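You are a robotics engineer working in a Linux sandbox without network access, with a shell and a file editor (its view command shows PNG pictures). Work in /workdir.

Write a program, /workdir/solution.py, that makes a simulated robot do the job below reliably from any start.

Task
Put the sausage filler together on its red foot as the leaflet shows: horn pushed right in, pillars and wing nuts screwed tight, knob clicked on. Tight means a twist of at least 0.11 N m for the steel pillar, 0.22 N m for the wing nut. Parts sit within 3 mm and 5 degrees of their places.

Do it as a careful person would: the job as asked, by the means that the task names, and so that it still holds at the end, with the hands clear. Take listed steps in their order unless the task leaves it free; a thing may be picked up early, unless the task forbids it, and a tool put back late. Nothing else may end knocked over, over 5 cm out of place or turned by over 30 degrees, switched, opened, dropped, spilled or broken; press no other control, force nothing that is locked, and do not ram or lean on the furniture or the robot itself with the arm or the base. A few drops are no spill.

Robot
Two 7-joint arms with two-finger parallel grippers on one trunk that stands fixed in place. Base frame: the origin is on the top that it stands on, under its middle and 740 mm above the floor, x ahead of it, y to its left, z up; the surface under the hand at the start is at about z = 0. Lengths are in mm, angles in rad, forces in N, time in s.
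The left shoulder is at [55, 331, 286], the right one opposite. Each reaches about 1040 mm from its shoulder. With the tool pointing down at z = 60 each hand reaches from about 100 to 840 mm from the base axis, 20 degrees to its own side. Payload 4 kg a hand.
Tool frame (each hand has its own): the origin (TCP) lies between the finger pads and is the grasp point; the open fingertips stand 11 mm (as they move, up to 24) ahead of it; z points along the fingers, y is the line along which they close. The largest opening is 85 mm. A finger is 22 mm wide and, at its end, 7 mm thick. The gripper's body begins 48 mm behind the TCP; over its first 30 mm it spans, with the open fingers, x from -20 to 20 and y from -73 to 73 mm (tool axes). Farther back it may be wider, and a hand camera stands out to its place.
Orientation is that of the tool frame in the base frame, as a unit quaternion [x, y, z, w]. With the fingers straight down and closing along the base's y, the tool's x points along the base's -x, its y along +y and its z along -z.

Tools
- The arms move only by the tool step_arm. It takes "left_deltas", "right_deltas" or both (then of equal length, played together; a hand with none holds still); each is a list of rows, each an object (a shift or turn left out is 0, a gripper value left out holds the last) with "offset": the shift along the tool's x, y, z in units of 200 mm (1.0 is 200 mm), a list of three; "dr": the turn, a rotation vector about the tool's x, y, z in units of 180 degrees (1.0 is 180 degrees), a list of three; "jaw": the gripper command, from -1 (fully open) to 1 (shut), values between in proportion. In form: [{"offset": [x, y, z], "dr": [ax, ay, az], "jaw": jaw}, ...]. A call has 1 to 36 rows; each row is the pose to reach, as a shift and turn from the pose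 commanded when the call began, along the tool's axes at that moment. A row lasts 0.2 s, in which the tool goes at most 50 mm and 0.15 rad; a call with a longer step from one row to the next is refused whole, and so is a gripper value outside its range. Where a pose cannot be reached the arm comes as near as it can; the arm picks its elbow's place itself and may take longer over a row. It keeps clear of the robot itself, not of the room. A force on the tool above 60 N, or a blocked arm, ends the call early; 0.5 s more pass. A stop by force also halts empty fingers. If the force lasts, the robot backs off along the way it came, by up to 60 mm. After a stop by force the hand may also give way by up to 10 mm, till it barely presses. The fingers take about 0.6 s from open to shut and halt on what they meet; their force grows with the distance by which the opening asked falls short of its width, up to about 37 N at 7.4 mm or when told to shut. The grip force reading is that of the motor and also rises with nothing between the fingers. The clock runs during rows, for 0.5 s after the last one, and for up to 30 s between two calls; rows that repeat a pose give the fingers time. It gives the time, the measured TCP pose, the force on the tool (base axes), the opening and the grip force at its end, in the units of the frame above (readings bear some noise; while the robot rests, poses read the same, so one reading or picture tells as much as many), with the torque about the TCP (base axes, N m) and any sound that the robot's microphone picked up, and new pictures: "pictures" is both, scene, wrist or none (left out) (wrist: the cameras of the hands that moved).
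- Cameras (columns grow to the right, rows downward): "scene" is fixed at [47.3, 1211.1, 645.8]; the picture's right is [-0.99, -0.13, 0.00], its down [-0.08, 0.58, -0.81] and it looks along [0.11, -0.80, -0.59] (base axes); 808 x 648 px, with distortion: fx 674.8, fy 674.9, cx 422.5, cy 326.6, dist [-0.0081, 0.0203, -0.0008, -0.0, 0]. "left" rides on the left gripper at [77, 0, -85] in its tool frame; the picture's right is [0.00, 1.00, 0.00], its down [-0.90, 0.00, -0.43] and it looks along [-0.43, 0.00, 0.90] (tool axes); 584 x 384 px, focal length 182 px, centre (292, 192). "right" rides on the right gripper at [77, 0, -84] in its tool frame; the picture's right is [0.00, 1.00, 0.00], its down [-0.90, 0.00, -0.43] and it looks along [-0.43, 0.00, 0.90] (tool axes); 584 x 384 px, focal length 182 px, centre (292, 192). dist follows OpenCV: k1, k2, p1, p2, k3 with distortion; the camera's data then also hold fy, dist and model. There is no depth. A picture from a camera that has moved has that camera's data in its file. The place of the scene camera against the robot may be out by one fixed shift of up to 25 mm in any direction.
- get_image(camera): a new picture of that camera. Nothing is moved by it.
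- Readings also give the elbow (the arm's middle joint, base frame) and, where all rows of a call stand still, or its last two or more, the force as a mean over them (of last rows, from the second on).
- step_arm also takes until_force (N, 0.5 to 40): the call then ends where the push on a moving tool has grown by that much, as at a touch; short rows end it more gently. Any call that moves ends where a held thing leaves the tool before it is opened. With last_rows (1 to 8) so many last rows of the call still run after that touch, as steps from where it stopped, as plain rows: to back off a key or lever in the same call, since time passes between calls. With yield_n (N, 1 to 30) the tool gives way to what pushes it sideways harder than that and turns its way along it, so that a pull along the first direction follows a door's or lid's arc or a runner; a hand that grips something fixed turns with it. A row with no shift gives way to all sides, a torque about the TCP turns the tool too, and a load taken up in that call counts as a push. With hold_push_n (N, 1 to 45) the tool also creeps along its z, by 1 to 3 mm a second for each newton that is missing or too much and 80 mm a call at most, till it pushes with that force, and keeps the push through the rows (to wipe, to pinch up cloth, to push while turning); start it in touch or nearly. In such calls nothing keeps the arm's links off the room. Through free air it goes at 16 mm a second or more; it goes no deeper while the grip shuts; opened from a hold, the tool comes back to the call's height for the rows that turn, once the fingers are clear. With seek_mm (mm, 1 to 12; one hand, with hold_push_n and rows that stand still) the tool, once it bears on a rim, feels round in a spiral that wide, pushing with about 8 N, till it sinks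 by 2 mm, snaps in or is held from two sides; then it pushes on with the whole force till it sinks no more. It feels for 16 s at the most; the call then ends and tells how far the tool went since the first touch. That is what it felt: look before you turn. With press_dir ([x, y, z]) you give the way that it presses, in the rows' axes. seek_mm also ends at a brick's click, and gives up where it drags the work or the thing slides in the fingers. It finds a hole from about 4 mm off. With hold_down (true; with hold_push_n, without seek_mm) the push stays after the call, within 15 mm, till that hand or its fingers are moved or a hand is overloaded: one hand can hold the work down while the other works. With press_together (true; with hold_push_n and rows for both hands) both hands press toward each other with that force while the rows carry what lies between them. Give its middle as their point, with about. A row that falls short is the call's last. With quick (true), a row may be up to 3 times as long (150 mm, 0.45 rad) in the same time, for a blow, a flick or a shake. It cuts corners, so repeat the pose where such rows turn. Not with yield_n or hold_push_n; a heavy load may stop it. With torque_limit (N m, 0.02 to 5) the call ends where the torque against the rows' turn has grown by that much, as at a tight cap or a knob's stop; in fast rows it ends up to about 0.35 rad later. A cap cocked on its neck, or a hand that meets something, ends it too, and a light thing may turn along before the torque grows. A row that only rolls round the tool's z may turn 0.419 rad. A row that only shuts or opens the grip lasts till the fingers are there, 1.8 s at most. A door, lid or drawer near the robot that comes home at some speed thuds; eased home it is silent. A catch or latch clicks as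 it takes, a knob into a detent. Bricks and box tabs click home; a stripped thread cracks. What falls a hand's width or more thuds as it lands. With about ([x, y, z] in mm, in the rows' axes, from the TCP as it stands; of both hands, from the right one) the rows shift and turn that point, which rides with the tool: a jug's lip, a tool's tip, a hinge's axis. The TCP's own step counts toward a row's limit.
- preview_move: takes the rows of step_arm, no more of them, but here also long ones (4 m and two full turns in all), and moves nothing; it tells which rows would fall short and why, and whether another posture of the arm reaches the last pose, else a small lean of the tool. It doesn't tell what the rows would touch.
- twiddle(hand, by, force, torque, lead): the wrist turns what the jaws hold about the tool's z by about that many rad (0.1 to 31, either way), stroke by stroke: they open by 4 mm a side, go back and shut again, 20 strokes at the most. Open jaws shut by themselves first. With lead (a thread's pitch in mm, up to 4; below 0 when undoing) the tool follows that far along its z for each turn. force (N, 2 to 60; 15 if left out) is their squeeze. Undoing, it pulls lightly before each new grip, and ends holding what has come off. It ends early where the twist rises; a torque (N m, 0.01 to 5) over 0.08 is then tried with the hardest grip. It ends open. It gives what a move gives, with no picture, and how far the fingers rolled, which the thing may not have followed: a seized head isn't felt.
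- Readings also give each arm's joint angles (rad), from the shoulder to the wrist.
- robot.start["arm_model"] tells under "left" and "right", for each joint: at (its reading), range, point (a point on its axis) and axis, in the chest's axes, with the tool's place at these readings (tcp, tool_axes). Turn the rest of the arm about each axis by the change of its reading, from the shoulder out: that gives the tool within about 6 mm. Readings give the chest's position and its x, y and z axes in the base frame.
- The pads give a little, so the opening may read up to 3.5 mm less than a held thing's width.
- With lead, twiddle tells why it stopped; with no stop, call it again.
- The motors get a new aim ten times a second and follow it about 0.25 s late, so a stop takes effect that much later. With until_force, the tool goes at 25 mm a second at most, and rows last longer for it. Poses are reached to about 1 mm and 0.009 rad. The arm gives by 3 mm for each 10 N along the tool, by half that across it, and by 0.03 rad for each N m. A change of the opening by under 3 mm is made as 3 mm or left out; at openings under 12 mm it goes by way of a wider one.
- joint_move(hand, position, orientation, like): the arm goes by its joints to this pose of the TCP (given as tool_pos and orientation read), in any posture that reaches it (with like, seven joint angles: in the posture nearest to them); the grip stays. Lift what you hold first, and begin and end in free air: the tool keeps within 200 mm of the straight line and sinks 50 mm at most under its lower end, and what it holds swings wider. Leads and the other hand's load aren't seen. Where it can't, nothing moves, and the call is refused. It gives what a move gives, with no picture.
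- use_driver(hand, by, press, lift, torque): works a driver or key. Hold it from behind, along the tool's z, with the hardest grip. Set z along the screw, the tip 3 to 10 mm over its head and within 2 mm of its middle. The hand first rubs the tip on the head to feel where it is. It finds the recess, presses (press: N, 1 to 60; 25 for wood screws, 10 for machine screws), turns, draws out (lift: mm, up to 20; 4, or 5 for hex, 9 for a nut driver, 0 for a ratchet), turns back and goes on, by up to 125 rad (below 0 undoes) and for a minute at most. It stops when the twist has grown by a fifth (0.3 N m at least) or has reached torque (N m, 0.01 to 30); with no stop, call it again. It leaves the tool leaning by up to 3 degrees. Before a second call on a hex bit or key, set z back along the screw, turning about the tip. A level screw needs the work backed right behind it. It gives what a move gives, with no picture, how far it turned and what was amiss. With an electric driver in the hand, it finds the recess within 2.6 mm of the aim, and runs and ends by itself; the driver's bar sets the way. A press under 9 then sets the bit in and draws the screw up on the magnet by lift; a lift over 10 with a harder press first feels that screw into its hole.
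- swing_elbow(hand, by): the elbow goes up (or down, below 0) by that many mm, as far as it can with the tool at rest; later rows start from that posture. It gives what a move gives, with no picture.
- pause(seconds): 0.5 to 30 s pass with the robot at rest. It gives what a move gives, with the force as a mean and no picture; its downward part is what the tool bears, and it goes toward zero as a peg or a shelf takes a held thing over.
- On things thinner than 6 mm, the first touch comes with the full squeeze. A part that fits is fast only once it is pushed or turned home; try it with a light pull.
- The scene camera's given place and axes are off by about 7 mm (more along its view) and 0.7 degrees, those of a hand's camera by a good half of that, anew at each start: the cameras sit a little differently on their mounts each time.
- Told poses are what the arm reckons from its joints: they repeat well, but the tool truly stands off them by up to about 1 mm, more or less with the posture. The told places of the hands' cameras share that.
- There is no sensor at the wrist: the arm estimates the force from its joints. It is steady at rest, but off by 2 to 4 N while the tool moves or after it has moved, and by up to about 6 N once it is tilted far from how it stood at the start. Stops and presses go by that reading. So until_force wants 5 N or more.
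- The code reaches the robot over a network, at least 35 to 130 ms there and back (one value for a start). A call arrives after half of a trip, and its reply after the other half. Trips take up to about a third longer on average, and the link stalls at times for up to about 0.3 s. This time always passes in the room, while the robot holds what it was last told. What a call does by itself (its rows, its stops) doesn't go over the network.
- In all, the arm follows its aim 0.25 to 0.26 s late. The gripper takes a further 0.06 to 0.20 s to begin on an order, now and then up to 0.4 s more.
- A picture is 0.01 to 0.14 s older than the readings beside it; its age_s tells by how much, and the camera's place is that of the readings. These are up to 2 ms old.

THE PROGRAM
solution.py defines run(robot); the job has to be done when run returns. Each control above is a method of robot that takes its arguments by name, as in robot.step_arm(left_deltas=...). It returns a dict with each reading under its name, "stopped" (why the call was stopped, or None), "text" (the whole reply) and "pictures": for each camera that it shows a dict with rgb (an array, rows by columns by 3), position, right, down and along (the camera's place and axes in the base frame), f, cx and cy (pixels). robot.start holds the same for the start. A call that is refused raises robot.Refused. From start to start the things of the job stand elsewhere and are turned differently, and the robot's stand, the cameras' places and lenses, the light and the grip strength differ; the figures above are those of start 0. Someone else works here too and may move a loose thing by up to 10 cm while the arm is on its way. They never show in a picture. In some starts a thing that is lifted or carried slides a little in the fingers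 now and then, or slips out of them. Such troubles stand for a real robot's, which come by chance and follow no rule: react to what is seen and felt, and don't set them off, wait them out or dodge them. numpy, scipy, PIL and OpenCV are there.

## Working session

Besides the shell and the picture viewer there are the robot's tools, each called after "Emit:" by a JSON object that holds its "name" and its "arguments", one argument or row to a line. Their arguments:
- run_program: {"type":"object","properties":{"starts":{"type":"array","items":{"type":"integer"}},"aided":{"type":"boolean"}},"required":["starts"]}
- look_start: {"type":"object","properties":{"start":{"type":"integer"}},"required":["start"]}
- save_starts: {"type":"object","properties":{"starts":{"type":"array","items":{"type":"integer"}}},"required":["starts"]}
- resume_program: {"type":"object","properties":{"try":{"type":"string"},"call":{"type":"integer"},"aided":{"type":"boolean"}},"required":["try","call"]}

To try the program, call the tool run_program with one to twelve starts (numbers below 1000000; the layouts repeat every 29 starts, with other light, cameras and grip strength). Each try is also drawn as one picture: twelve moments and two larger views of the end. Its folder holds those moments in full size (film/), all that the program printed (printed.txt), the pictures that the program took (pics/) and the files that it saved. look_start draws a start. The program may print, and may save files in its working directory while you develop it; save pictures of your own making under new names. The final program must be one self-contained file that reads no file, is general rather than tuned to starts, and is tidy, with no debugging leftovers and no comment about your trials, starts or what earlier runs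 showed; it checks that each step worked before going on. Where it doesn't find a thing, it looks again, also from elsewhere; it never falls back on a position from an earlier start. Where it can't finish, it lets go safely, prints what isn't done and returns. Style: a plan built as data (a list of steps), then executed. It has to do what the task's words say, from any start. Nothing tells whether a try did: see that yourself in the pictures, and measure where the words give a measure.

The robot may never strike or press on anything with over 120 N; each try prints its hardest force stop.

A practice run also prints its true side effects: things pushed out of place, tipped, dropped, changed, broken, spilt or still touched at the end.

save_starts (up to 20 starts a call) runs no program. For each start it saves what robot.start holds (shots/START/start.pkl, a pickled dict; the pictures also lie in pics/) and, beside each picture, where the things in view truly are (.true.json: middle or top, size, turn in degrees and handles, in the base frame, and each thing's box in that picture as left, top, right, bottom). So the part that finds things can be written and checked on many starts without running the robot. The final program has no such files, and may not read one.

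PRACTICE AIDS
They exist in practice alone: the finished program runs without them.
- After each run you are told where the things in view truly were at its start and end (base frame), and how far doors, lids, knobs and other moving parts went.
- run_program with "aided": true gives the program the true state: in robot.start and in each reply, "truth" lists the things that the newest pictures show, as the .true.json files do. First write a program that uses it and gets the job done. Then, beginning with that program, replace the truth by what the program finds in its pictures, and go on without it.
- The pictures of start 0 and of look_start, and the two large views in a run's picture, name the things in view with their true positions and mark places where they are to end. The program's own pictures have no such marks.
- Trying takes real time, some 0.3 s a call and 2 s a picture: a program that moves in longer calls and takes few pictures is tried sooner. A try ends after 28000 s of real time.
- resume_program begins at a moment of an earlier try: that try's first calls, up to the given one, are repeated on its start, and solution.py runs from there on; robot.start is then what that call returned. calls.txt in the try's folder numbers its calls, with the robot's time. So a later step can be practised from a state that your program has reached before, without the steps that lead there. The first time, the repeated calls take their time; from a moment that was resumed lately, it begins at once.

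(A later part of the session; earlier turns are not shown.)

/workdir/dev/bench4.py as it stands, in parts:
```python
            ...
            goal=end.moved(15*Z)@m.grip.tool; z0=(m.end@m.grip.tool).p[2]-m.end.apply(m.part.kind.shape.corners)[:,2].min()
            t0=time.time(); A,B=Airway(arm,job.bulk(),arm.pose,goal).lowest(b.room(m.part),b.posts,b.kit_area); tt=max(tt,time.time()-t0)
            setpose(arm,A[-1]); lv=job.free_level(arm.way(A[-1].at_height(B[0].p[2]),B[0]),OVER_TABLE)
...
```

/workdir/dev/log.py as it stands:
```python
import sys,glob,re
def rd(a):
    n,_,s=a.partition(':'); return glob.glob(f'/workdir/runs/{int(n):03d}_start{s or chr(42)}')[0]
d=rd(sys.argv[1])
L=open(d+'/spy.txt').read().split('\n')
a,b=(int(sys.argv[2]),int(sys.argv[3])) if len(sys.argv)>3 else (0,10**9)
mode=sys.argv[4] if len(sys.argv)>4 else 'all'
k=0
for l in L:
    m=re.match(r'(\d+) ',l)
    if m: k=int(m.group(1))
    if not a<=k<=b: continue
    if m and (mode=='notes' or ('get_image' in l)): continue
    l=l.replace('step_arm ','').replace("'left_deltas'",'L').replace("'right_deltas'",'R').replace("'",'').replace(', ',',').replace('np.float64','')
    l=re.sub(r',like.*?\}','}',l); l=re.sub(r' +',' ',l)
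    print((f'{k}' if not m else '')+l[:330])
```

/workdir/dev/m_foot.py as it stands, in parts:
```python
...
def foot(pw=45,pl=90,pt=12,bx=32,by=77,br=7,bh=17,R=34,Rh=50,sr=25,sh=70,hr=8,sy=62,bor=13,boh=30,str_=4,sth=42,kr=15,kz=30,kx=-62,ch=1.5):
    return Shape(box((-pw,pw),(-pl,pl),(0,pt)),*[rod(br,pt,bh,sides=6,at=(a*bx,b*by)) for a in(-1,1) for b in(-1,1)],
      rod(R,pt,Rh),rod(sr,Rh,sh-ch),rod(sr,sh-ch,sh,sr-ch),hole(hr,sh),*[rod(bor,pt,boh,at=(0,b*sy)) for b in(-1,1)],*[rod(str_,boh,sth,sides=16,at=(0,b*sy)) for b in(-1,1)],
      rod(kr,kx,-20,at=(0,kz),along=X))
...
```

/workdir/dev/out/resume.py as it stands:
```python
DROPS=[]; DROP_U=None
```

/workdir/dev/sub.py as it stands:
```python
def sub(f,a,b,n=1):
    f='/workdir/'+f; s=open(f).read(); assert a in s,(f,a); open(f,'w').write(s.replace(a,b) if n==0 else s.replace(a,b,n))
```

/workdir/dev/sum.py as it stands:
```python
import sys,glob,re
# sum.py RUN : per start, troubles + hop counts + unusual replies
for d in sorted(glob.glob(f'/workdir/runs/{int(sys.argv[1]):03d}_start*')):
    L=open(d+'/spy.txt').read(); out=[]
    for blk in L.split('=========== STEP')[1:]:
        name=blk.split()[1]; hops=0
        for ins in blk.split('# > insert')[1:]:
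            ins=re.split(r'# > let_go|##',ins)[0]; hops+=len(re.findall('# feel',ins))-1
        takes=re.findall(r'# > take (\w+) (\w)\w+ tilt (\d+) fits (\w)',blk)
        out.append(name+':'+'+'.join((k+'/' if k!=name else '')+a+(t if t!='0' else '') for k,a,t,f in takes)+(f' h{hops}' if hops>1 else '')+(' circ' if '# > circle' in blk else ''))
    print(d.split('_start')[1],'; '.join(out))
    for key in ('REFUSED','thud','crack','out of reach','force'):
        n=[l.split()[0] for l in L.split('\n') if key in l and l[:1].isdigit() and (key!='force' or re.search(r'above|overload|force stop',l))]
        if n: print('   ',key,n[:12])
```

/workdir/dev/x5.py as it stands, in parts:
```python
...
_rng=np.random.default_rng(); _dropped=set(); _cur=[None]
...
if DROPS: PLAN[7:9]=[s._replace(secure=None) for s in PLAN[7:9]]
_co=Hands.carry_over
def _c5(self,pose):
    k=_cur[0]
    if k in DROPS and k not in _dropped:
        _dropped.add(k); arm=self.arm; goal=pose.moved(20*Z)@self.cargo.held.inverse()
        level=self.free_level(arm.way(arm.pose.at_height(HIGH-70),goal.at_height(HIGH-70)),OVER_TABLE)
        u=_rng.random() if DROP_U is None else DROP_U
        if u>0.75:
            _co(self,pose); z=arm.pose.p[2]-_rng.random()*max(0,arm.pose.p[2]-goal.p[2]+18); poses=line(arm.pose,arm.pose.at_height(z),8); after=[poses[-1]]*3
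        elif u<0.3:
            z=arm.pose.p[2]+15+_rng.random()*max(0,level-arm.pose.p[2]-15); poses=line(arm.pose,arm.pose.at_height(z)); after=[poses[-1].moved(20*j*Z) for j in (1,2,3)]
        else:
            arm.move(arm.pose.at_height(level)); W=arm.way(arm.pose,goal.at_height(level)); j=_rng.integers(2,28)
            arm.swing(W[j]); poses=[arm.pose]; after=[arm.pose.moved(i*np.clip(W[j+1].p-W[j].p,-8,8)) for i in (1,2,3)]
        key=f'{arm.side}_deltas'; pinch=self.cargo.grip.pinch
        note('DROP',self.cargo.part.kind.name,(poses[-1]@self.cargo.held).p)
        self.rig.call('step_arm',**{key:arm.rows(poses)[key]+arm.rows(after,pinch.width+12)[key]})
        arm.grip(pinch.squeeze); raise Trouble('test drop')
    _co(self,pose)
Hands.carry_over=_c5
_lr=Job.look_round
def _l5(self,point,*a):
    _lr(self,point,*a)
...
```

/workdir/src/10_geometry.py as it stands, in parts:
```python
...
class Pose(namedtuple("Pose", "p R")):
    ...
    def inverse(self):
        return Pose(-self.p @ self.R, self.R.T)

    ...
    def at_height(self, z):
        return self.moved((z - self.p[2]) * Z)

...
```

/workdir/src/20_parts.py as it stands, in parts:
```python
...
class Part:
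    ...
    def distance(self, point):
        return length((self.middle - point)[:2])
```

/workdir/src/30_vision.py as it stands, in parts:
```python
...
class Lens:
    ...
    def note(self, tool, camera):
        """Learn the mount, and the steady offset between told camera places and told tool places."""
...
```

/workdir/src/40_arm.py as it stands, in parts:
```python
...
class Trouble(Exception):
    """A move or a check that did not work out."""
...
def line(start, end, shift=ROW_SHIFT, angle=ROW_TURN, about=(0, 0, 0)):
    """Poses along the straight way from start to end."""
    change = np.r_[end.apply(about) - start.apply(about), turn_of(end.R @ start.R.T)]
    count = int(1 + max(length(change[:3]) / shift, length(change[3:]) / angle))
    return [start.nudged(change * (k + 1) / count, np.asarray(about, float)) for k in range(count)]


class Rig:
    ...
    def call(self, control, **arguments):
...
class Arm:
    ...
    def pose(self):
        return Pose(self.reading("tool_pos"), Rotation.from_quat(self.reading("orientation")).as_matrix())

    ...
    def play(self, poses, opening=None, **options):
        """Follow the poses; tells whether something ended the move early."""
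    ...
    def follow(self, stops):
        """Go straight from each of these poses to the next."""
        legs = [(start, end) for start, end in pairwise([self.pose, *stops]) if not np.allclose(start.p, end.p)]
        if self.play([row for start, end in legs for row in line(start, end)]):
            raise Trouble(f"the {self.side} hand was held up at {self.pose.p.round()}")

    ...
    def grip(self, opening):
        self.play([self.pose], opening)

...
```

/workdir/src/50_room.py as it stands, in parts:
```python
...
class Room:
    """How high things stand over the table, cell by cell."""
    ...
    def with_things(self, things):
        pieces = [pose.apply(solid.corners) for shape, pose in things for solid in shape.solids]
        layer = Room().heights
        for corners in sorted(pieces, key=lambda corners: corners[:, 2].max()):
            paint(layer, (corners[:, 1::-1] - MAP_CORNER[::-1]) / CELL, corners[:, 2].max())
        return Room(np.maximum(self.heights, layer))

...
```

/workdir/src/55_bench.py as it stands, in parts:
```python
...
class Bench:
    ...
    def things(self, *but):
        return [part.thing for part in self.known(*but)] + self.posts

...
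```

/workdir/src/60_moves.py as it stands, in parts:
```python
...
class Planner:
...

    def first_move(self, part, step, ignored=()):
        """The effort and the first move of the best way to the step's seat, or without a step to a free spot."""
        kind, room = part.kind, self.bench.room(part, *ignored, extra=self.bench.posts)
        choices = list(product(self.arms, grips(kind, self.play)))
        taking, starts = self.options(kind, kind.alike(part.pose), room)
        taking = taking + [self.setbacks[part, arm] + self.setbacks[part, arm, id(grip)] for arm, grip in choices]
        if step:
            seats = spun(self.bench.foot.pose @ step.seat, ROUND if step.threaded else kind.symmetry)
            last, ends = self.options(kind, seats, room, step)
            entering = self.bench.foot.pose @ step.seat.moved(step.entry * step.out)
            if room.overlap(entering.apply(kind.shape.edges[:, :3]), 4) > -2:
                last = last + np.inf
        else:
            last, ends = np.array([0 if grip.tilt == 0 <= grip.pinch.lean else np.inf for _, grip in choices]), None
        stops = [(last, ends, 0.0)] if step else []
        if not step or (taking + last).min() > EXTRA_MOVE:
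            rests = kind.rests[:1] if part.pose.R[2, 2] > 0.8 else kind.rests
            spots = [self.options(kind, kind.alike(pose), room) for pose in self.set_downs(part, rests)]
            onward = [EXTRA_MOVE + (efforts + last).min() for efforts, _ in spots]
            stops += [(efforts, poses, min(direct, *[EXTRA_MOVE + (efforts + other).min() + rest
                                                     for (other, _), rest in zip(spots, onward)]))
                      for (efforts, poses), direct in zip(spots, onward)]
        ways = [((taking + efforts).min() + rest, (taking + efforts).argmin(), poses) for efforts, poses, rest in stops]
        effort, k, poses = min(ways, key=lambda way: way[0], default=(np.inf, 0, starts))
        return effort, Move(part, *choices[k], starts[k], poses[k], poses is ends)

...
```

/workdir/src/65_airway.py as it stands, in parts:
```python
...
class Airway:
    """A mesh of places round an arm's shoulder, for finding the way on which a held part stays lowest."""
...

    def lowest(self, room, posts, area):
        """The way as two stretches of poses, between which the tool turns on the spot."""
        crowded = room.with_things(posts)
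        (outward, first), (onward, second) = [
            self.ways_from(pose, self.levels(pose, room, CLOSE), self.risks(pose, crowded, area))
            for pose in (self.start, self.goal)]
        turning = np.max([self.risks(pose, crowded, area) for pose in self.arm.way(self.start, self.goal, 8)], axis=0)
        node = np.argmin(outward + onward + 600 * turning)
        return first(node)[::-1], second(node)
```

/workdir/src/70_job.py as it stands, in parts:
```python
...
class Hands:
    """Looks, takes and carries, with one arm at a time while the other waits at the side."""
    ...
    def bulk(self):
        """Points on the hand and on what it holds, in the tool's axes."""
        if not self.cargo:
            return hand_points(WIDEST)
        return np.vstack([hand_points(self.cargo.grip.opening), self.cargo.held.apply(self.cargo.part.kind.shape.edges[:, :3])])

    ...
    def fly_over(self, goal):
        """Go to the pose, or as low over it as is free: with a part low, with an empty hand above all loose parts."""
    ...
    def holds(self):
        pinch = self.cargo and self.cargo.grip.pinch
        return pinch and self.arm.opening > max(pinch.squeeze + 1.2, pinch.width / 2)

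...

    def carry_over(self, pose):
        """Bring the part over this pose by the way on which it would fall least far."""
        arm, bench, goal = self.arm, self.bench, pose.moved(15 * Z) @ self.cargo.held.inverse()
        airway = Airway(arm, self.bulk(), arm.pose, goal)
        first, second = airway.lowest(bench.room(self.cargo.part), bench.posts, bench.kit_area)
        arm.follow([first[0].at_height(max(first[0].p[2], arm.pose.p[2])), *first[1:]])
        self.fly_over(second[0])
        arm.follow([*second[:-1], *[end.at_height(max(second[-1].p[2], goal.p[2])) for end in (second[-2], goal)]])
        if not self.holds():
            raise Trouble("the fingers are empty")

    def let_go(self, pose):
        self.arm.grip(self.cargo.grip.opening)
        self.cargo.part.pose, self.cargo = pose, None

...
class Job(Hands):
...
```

View /workdir/dev/out/a.png

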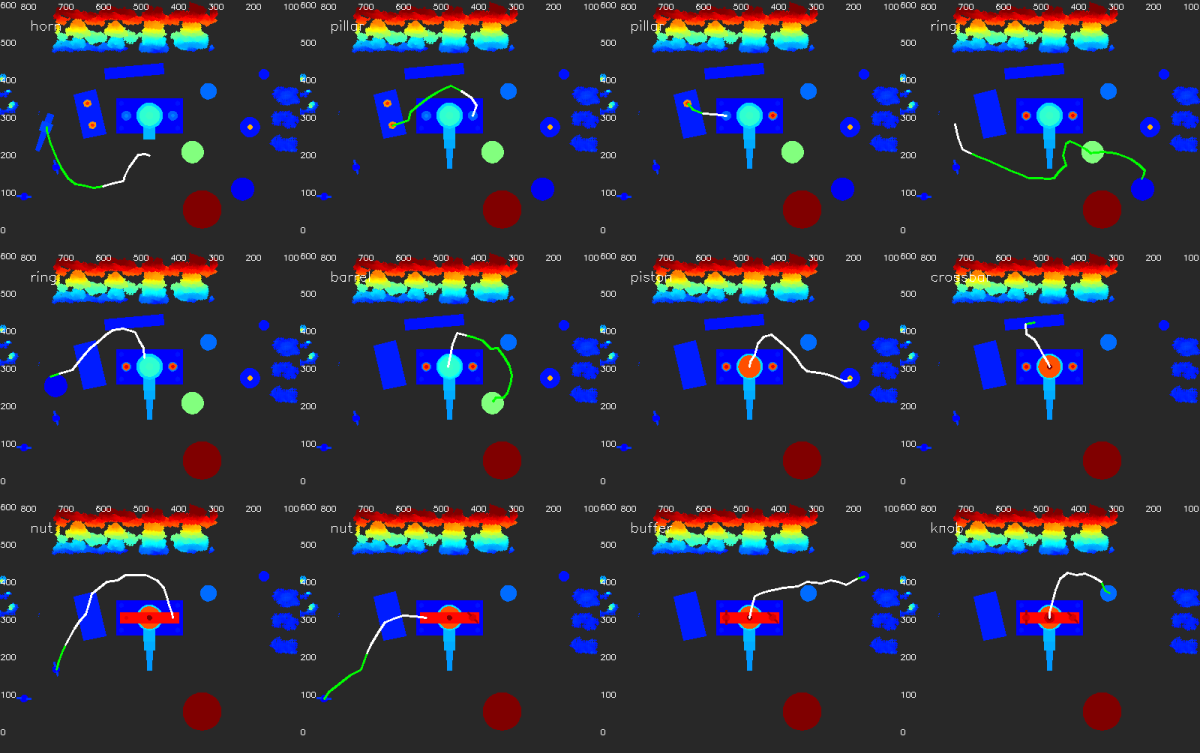

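```bash
cd /workdir; cat > dev/p.py <<'EOF'
from sub import sub
s=open('/workdir/src/70_job.py').read()
a=s.index('    def carry_over(self'); b=s.index('    def let_go(self')
s=s[:a]+'''    def carry_over(self, pose):
        """Bring the part over this pose by the way on which it would fall least far."""
        arm = self.arm
        airway = Airway(arm, self.bulk(), arm.pose, pose @ self.cargo.held.inverse())
        first, second = airway.lowest(self.bench, self.cargo.part)
        arm.follow([first[0].at_height(max(first[0].p[2], arm.pose.p[2])), *first[1:]])
        self.fly_over(second[0])
        arm.follow(second)
        if not self.holds():
            raise Trouble("the fingers are empty")

'''+s[b:]
open('/workdir/src/70_job.py','w').write(s)
sub('src/65_airway.py','''    def lowest(self, room, posts, area):
        """The way as two stretches of poses, between which the tool turns on the spot."""
        crowded = room.with_things(posts)
''','''    def lowest(self, bench, part):
        """The way as two stretches of poses, between which the tool turns on the spot; it shuns foreign things."""
        room = Room(np.maximum(bench.room(part).heights, bench.others.grown(10)))
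        crowded, area = room.with_things(bench.posts), bench.kit_area
''')
sub('src/40_arm.py','for row in line(start, end)]):','for row in line(start, end, 35)]):')
sub('src/60_moves.py','''            stops += [(efforts, poses, min(direct,''','''            stops += [(efforts + self.detour(part, poses[0]), poses, min(direct,''')
sub('src/60_moves.py','''    def first_move(self''','''    def detour(self, part, spot):
        return (part.distance(spot.p) + self.bench.foot.distance(spot.p)) / 500

    def first_move(self''')
sub('dev/bench4.py','lowest(b.room(m.part),b.posts,b.kit_area)','lowest(b,m.part)')
# harness: drop somewhere along the rows of a carry
s=open('/workdir/dev/x5.py').read()
a=s.index('_co=Hands.carry_over'); b=s.index('_lr=Job.look_round')
s=s[:a]+'''_co=Hands.carry_over
def _c5(self,pose):
    k=_cur[0]
    if k in DROPS and k not in _dropped:
        _dropped.add(k); arm=self.arm; u=_rng.random() if DROP_U is None else DROP_U
        first,second=Airway(arm,self.bulk(),arm.pose,pose@self.cargo.held.inverse()).lowest(self.bench,self.cargo.part)
        rows=lambda P:[r for a,b in pairwise([arm.pose,*P]) if not np.allclose(a.p,b.p) for r in line(a,b,35)] or [arm.pose]
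        if u>0.85:
            _co(self,pose); R=[arm.pose]*2; j=1
        elif u<0.35:
            R=rows(first); j=_rng.integers(len(R))+1
        else:
            arm.follow(first); self.fly_over(second[0]); R=rows(second); j=_rng.integers(len(R))+1
        if j>30: arm.play(R[:j-30]); R=R[j-30:]; j=30
        poses,after=R[:j],(R[j:]+[R[-1]]*3)[:3]
        key=f'{arm.side}_deltas'; pinch=self.cargo.grip.pinch
        note('DROP',self.cargo.part.kind.name,(poses[-1]@self.cargo.held).p)
        self.rig.call('step_arm',**{key:arm.rows(poses)[key]+arm.rows(after,pinch.width+12)[key]})
        arm.grip(pinch.squeeze); raise Trouble('test drop')
    _co(self,pose)
Hands.carry_over=_c5
'''+s[b:]
open('/workdir/dev/x5.py','w').write(s)
EOF
python3 dev/p.py; cd dev; timeout 560 python3 bench4.py 1 28 7; cd ..; dev/go.sh
```

```text
1 ~buff 52,29,25 L246+17; horn 25,25,88 L207+266; pill 31,35,52 L214+94; pill 31,41,52 L34+79; ~ring 25,27,105 L0+281 SLACK-0.03; ring 31,39,90 L288+100; barr 25,27,90 L36+158; pist 25,35,168 L31+119; cros 31,171,222 L358+186; nut 25,30,189 L299+372; ~nut 212,26,25 L84+29; nut 25,25,189 L129+120; buff 25,25,222 L0+134; knob 25,25,222 L163+138 t=4.7
8 ~horn 76,28,25 L360+16; horn 25,36,66 L61+293; pill 31,35,52 L196+77; pill 31,41,52 L14+96; ~ring 27,48,38 L52+164; ring 25,25,90 L0+244; barr 25,36,90 L242+99; pist 25,26,168 L138+270; cros 62,74,222 L67+124; nut 25,30,189 L162+379; nut 25,25,189 L14+210; buff 25,25,222 L32+473; knob 25,25,222 L84+187 t=3.9
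15 horn 60,71,60 L275+0 SLACK0.01; pill 31,25,52 L542+101; pill 31,41,52 L39+58; ~ring 48,40,29 L299+137; ring 25,39,90 L26+115; barr 25,35,90 L29+106; pist 36,26,168 L24+237; cros 25,67,222 L11+230; nut 25,25,189 L38+456; nut 25,25,189 L11+274; buff 25,28,222 L41+153; knob 25,25,222 L142+167 t=3.2
22 horn 25,25,60 L10+446; pill 31,35,52 L195+86; pill 31,41,52 L45+69; ring 25,25,123 L0+366; barr 48,46,90 L279+126; pist 38,26,168 L177+275; cros 25,30,222 L131+209; nut 31,25,189 L496+111; nut 47,25,189 L125+187; buff 25,25,222 L36+131; knob 25,27,222 L21+195 t=2.4
```

Emit:
{"name": "run_program", "arguments": {
  "starts": [93,94,131],
  "aided": true
}}

```text
start 93: the program ran to its end; ended at 2152 s after 1009 calls; force stops 0; side effects: none; picture: runs/052_start93/film.png
truly, at the start (base frame, mm): orange seal ring middle [350.0, -174.0, 4.0], turned -66.0 degrees; steel barrel middle [182.0, 3.0, 45.0], turned -58.0 degrees; white piston middle [350.0, -59.0, 66.0], turned -83.0 degrees; red crossbar middle [224.0, 185.0, 7.0], turned 80.0 degrees; rubber buffer middle [431.0, 51.0, 7.0], turned -4.0 degrees; white filling horn middle [270.0, 323.0, 13.0], turned -125.0 degrees; steel pillar middle [352.0, 219.0, 88.0], turned -94.0 degrees; steel pillar middle [411.0, 215.0, 88.0], turned -94.0 degrees; wing nut middle [173.0, 397.0, 11.0], turned 56.0 degrees; wing nut middle [374.0, 378.0, 11.0], turned 58.0 degrees; wooden push knob middle [457.0, -257.0, 17.0], turned 73.0 degrees; sausage filler leaflet middle [575.0, 25.0, 133.0], turned -90.0 degrees; notched end panel middle [452.0, 525.0, 112.0], turned 90.0 degrees; notched end panel middle [412.0, 525.0, 112.0], turned 90.0 degrees; pillar block middle [381.0, 217.0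, 13.0], turned -4.0 degrees; clear front panel middle [372.0, 525.0, 112.0], turned 90.0 degrees
truly, at the end (base frame, mm): orange seal ring middle [310.0, 69.0, 59.0], turned -166.0 degrees; steel barrel middle [310.0, 70.0, 108.0], turned -132.0 degrees; white piston middle [311.0, 70.0, 141.0], turned 114.0 degrees; red crossbar middle [311.0, 69.0, 161.0], turned -90.0 degrees; rubber buffer middle [311.0, 70.0, 175.0], turned 55.0 degrees; white filling horn middle [220.0, 70.0, 32.0], turned -90.0 degrees; steel pillar middle [310.0, 8.0, 102.0], turned -120.0 degrees; steel pillar middle [310.0, 132.0, 102.0], turned 134.0 degrees; wing nut middle [310.0, 132.0, 178.0], turned 52.0 degrees; wing nut middle [310.0, 8.0, 178.0], turned 97.0 degrees; wooden push knob middle [311.0, 70.0, 210.0], turned -59.0 degrees; biltong box leaflet middle [202.0, 915.0, 133.0], turned 90.0 degrees; biltong box frame middle [492.0, 795.0, 112.0], turned 90.0 degrees; white back panel middle [332.0, 525.0, 112.0], turned 90.0 degrees; clear front panel middle [372.0, 525.0, 112.0], turned 90.0 degrees; notched end panel middle [412.0, 525.0, 112.0], turned 90.0 degrees
horn: done
pillar: done
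pillar: done
ring: the part slipped out of the fingers
ring: done
barrel: done
piston: the part slipped out of the fingers
piston: done
crossbar: done
nut: done
nut: done
buffer: done
knob: the part slipped out of the fingers
knob: the knob does not go in
knob: done

start 94: the program ran to its end; ended at 1621 s after 672 calls; force stops 0; side effects: none; picture: runs/052_start94/film.png
truly, at the start (base frame, mm): orange seal ring middle [166.0, -176.0, 4.0], turned -114.0 degrees; steel barrel middle [127.0, -25.0, 45.0], turned 123.0 degrees; white piston middle [398.0, -223.0, 66.0], turned -36.0 degrees; red crossbar middle [182.0, 127.0, 7.0], turned 97.0 degrees; rubber buffer middle [424.0, -92.0, 7.0], turned 13.0 degrees; white filling horn middle [382.0, 173.0, 13.0], turned -77.0 degrees; steel pillar middle [341.0, 91.0, 88.0], turned -94.0 degrees; steel pillar middle [401.0, 86.0, 88.0], turned -94.0 degrees; wing nut middle [297.0, 234.0, 11.0], turned 70.0 degrees; wing nut middle [439.0, 245.0, 11.0], turned 77.0 degrees; wooden push knob middle [401.0, -314.0, 17.0], turned 4.0 degrees; sausage filler leaflet middle [571.0, 28.0, 133.0], turned -89.0 degrees; pillar block middle [371.0, 88.0, 13.0], turned -4.0 degrees; clear front panel middle [372.0, 375.0, 112.0], turned 90.0 degrees; white back panel middle [332.0, 375.0, 112.0], turned 90.0 degrees; notched end panel middle [412.0, 375.0, 112.0], turned 90.0 degrees
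truly, at the end (base frame, mm): orange seal ring middle [310.0, -80.0, 59.0], turned -112.0 degrees; steel barrel middle [310.0, -81.0, 108.0], turned -148.0 degrees; white piston middle [311.0, -81.0, 141.0], turned -175.0 degrees; red crossbar middle [310.0, -81.0, 161.0], turned 90.0 degrees; rubber buffer middle [311.0, -82.0, 175.0], turned -35.0 degrees; white filling horn middle [220.0, -80.0, 32.0], turned -90.0 degrees; steel pillar middle [310.0, -142.0, 102.0], turned -166.0 degrees; steel pillar middle [310.0, -18.0, 102.0], turned 45.0 degrees; wing nut middle [310.0, -18.0, 178.0], turned 88.0 degrees; wing nut middle [310.0, -142.0, 178.0], turned -122.0 degrees; wooden push knob middle [311.0, -81.0, 210.0], turned 169.0 degrees; biltong box leaflet middle [202.0, 765.0, 133.0], turned 90.0 degrees; circuit leaflet middle [568.0, -730.0, 133.0], turned -90.0 degrees; biltong box frame middle [492.0, 645.0, 112.0], turned 90.0 degrees
horn: done
pillar: done
pillar: done
ring: done
barrel: done
piston: done
crossbar: the crossbar is not where it was
crossbar: done
nut: the part slipped out of the fingers
nut: done
nut: done
buffer: the part slipped out of the fingers
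buffer: done
knob: done

start 131: the program ran to its end; ended at 1512 s after 709 calls; force stops 0; side effects: none; picture: runs/052_start131/film.png
truly, at the start (base frame, mm): orange seal ring middle [177.0, -432.0, 4.0], turned -103.0 degrees; steel barrel middle [385.0, -114.0, 45.0], turned -128.0 degrees; white piston middle [297.0, -351.0, 66.0], turned -173.0 degrees; red crossbar middle [91.0, -175.0, 7.0], turned -56.0 degrees; rubber buffer middle [402.0, -298.0, 7.0], turned 57.0 degrees; white filling horn middle [299.0, 48.0, 13.0], turned -88.0 degrees; steel pillar middle [324.0, -23.0, 88.0], turned -85.0 degrees; steel pillar middle [384.0, -18.0, 88.0], turned -85.0 degrees; wing nut middle [212.0, 68.0, 11.0], turned -142.0 degrees; wing nut middle [242.0, 149.0, 11.0], turned -94.0 degrees; wooden push knob middle [401.0, -416.0, 17.0], turned -140.0 degrees; blue link middle [357.0, -630.0, 8.0], turned -94.0 degrees; green resistor block middle [364.0, -546.0, 11.0], turned -87.0 degrees; blue link middle [295.0, -627.0, 8.0], turned -89.0 degrees; blue link middle [302.0, -547.0, 8.0], turned -87.0 degrees; circuit leaflet middle [568.0, -830.0, 133.0], turned -90.0 degrees
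truly, at the end (base frame, mm): orange seal ring middle [310.0, -179.0, 59.0], turned -97.0 degrees; steel barrel middle [310.0, -180.0, 108.0], turned 112.0 degrees; white piston middle [309.0, -180.0, 141.0], turned -67.0 degrees; red crossbar middle [310.0, -181.0, 161.0], turned -90.0 degrees; rubber buffer middle [310.0, -180.0, 175.0], turned -142.0 degrees; white filling horn middle [220.0, -180.0, 32.0], turned -90.0 degrees; steel pillar middle [310.0, -118.0, 102.0], turned -165.0 degrees; steel pillar middle [310.0, -242.0, 102.0], turned 30.0 degrees; wing nut middle [310.0, -118.0, 178.0], turned 51.0 degrees; wing nut middle [310.0, -242.0, 178.0], turned -128.0 degrees; wooden push knob middle [309.0, -180.0, 210.0], turned -139.0 degrees; circuit leaflet middle [568.0, -830.0, 133.0], turned -90.0 degrees; blue link middle [235.0, -630.0, 8.0], turned -87.0 degrees; blue link middle [295.0, -627.0, 8.0], turned -89.0 degrees; blue link middle [357.0, -630.0, 8.0], turned -94.0 degrees
horn: done
pillar: done
pillar: done
ring: done
barrel: done
piston: done
crossbar: the grip on the crossbar reads 0.0 mm
crossbar: done
nut: done
nut: done
buffer: done
knob: done
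```

```bash
cd /workdir; python3 dev/sum.py 52; for s in 93 94; do grep -n "left the tool\|## .*:.* the \|# truth\|# search" runs/052_start$s/spy.txt | sed -e "s/'like'.*'orientation[^}]*}/}/; s/F=.*w=/w=/" | awk -F: '$1>135' | cut -c1-210; done
```

```text
131 horn:l22; pillar:l h13; pillar:r h2; ring:l30+l; barrel:l; piston:r7; crossbar:l+l h5 circ; nut:r h2; nut:r h2; buffer:r7 h5; knob:r7
93 horn:barrel/l+l15+l7; pillar:l h2; pillar:l h2; ring:l+r circ; barrel:l; piston:r+r circ; crossbar:r; nut:l h2; nut:l30+l h2; buffer:r h4; knob:r+l60+r22+r h54 circ
94 horn:l; pillar:r h2; pillar:l h2; ring:l; barrel:r7; piston:r; crossbar:r+r circ; nut:l+r circ; nut:r15+l h2; buffer:r+r circ; knob:r7
    thud ['606']
359:226 638.3 step_arm {'left_deltas': 23} p=[431.8, -3.3, 56.6] w=0.0 g=24.3 q=0.76,0.74,0.05,1.65,-0.05,0.76,-2.53 stopped in row 15 (left hand): the held thing left the tool; the commanded pose is now the me
360:   ## ring: the part slipped out of the fingers
379:   # search ring (array([406., -41.,   4.]), 'err [0.32 0.12 0.  ] yaw -0.0/133.0 tilt 0.0/0 z0 [0.0, 8.0]')
380:   # truth {'name': 'orange seal ring', 'centre': [406.0, -41.0, 4.0], 'size': [60.0, 60.0, 8.0], 'yaw': 133.0, 'tilt': 0, 'foot_top_z': [0.0, 8.0]}
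526:330 872.5 step_arm {'right_deltas': 13} p=[396.8, 8.5, 149.3] w=0.0 g=21.9 q=0.76,0.56,-0.04,1.63,0.03,0.95,0.79 stopped in row 5 (right hand): the held thing left the tool; the commanded pose is now the me
527:   ## piston: the part slipped out of the fingers
545:   # search piston (array([399., -30.,  66.]), 'err [ 0.01 -0.09  0.  ] yaw -0.0/-172.0 tilt 0.0/0 z0 [0.0, 132.0]')
546:   # truth {'name': 'white piston', 'centre': [399.0, -30.0, 66.0], 'size': [51.0, 51.0, 132.0], 'yaw': -172.0, 'tilt': 0, 'foot_top_z': [0.0, 132.0]}
1019:688 1661.4 joint_move {'hand': 'right', } p=[410.4, -164.4, 65.7] w=0.0 g=23.6 q=0.42,0.56,-0.03,2.03,0.03,0.55,0.78 stopped (right hand): the held thing left the tool; the commanded pose is now the measur
1020:   ## knob: the part slipped out of the fingers
1037:   # search knob (array([ 367., -114.,   19.]), 'err [ 0.51 -0.43  1.14] yaw 97.3/144.0 tilt 67.0/68 z0 [-13.0, 50.0]')
1038:   # truth {'name': 'wooden push knob', 'centre': [366.0, -114.0, 18.0], 'size': [42.0, 42.0, 33.0], 'yaw': 144.0, 'tilt': 68, 'foot_top_z': [-13.0, 50.0]}
1379:   ## knob: the knob does not go in
1417:   # truth {'name': 'wooden push knob', 'centre': [403.0, -73.0, 17.0], 'size': [42.0, 42.0, 33.0], 'yaw': 122.0, 'tilt': 0, 'foot_top_z': [0.0, 33.0]}
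439:   ## crossbar: the crossbar is not where it was
459:   # search crossbar (array([274.,  98.,   7.]), 'err [ 0.63 -0.17  0.  ] yaw 95.5/95.0 tilt 0.0/0 z0 [0.0, 14.0]')
460:   # truth {'name': 'red crossbar', 'centre': [273.0, 98.0, 7.0], 'size': [156.0, 28.0, 14.0], 'yaw': 95.0, 'tilt': 0, 'foot_top_z': [0.0, 14.0]}
529:334 919.6 step_arm {'left_deltas': 28} p=[421.0, -63.2, 63.7] w=0.0 g=20.3 q=0.78,0.80,-0.07,1.50,0.07,0.86,-0.35 stopped in row 14 (left hand): the held thing left the tool; the commanded pose is now the m
530:   ## nut: the part slipped out of the fingers
548:   # search nut (array([413., -25.,  10.]), 'err [ 0.41  0.49 -0.75] yaw 152.5/152.0 tilt 0.0/0 z0 [0.0, 21.0]')
549:   # truth {'name': 'wing nut', 'centre': [297.0, 234.0, 11.0], 'size': [38.0, 18.0, 21.0], 'yaw': 70.0, 'tilt': 0, 'foot_top_z': [0.0, 21.0]}
550:   # truth {'name': 'wing nut', 'centre': [413.0, -25.0, 11.0], 'size': [38.0, 18.0, 21.0], 'yaw': 152.0, 'tilt': 0, 'foot_top_z': [0.0, 21.0]}
877:606 1491.2 joint_move {'hand': 'right', } p=[415.7, -98.8, 125.2] w=19.6 g=0.0 q=0.58,0.50,0.00,1.85,-0.00,0.80,-0.85 heard: thud | stopped (right hand): the held thing left the tool; the commanded pose is 
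878:   ## buffer: the part slipped out of the fingers
895:   # search buffer (array([415., -99.,   7.]), 'err [-0.64 -1.2   0.  ] yaw -0.0/55.0 tilt 0.0/0 z0 [0.0, 14.0]')
896:   # truth {'name': 'rubber buffer', 'centre': [416.0, -98.0, 7.0], 'size': [26.0, 26.0, 14.0], 'yaw': 55.0, 'tilt': 0, 'foot_top_z': [0.0, 14.0]}
```

```bash
cd /workdir; n=$(grep "STEP 6 " runs/052_start131/spy.txt | awk '{print $NF}'); python3 dev/log.py 52:131 $n $((n+16)) | cut -c1-250
```

```text
334 # fit piston n=1 sup=0.65 moved [-0.57 0.39 -0.34] err [ 0.98 0.25 -0.34] yaw -75.0/-67.0 tilt 0.7/0 z0 [75.0,207.0]
334 ## piston: done
334 # =========== STEP 6 crossbar at spy call 334
334 # > take crossbar left tilt 0 fits True [ 90.96 -174.94 0. ]->[ 310.44 -180.07 154. ]
335 816.3 {R: 1} p=[309.8,-180.3,250.2] F=[-0.7,0.6,-1.2] T=[-0.09,-0.14,-0.21] w=85.1 g=0.1 q=0.36,0.08,-0.31,1.99,0.15,1.13,1.11 
336 818.8 joint_move {hand: right} p=[490.5,-469.9,318.8] F=[0.2,-0.7,0.7] T=[0.05,0.07,-0.09] w=85.1 g=0.1 q=-0.27,0.36,0.00,1.37,0.06,1.43,0.56 
337 822.6 joint_move {hand: right} p=[267.3,-860.8,361.2] F=[-0.3,-1.0,0.1] T=[0.03,0.0,-0.15] w=85.1 g=0.0 q=-1.19,0.67,0.04,0.73,-0.03,1.74,0.02 
338 825.9 joint_move {hand: left} p=[591.5,492.9,326.9] F=[-1.5,2.0,1.3] T=[-0.34,-0.29,-0.07] w=85.1 g=0.1 q=-0.30,0.61,0.00,0.94,0.00,1.59,0.89 
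339 829.1 joint_move {hand: left} p=[499.2,25.8,294.2] F=[0.5,1.4,0.8] T=[-0.09,0.16,-0.17] w=85.1 g=0.0 q=0.58,0.56,-0.04,1.14,0.02,1.45,1.74 
340 832.3 joint_move {hand: left} p=[90.5,-175.1,260.2] F=[0.4,1.3,-0.5] T=[0.11,0.07,-0.16] w=85.1 g=0.0 q=1.47,0.51,-0.07,1.34,0.04,1.30,2.58 
341 # confirm crossbar n=1 sup=0.80 moved [ 0.32 -0.17 0. ] err [ 0.29 -0.11 -0. ] yaw -56.1/-56.0 tilt 0.0/0 z0 [0.0,14.0]
342 833.6 {L: 1} p=[91.2,-175.0,259.8] F=[0.9,1.3,0.5] T=[-0.2,0.09,-0.21] w=40.3 g=0.0 q=1.46,0.51,-0.07,1.34,0.03,1.30,2.59 
343 841.4 {L: 36,until_force: 9} p=[91.7,-174.2,84.6] F=[-3.5,1.9,1.7] T=[-0.25,-0.63,0.08] w=40.3 g=0.1 q=1.46,0.71,-0.08,1.60,0.07,0.84,2.57 
344 842.4 {L: 2,until_force: 9} p=[91.4,-175.7,74.7] F=[-0.1,0.6,-0.3] T=[0.02,-0.07,0.11] w=40.3 g=0.1 q=1.48,0.72,-0.05,1.61,0.06,0.81,2.57 
344 # feel False short [ 0.11 -0.59 0.23] 
345 843.1 {L: 1} p=[91.3,-174.7,70.5] F=[-0.2,2.4,1.0] T=[-0.21,-0.16,0.06] w=40.3 g=0.1 q=1.47,0.73,-0.06,1.61,0.05,0.81,2.57 
346 # confirm crossbar n=1 sup=0.29 moved [-6.42 -0.93 0. ] err [-19.14 -40.04 -0. ] yaw -55.0/-54.0 tilt 0.0/0 z0 [0.0,14.0]
347 845.8 {L: 9,until_force: 9} p=[84.7,-176.0,29.1] F=[-0.6,1.0,1.5] T=[-0.17,-0.13,0.08] w=40.3 g=0.1 q=1.49,0.81,-0.05,1.63,0.07,0.70,2.53 
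347 # feel False short [-0.16 0.04 -0.37] 
348 846.5 {L: 1} p=[85.0,-176.4,25.5] F=[0.6,2.4,1.0] T=[-0.31,0.01,0.14] w=40.3 g=0.0 q=1.49,0.81,-0.06,1.63,0.07,0.70,2.53 
349 847.7 {L: 1} p=[84.9,-176.3,25.4] F=[0.6,2.3,1.1] T=[-0.28,0.0,0.13] w=0.0 g=24.2 q=1.49,0.81,-0.06,1.63,0.07,0.70,2.53 
349 ## crossbar: the grip on the crossbar reads 0.0 mm
349 # > recover 
350 848.6 {L: 1} p=[84.9,-176.3,25.4] F=[0.7,2.2,1.0] T=[-0.29,0.02,0.13] w=12.2 g=0.0 q=1.49,0.81,-0.06,1.63,0.07,0.70,2.53 
350 # > look_round 
350 # > circle 
```

```bash
cd /workdir; ls; wc -l src/*.py
```

```text
dev
keep
pics
runs
shots
solution.py
src
start0
   19 src/00_head.py
  182 src/10_geometry.py
  133 src/20_parts.py
   38 src/25_hand.py
  161 src/30_vision.py
  113 src/35_search.py
  176 src/40_arm.py
   43 src/50_room.py
  120 src/55_bench.py
  154 src/60_moves.py
   72 src/65_airway.py
  431 src/70_job.py
   40 src/90_plan.py
 1682 total
```

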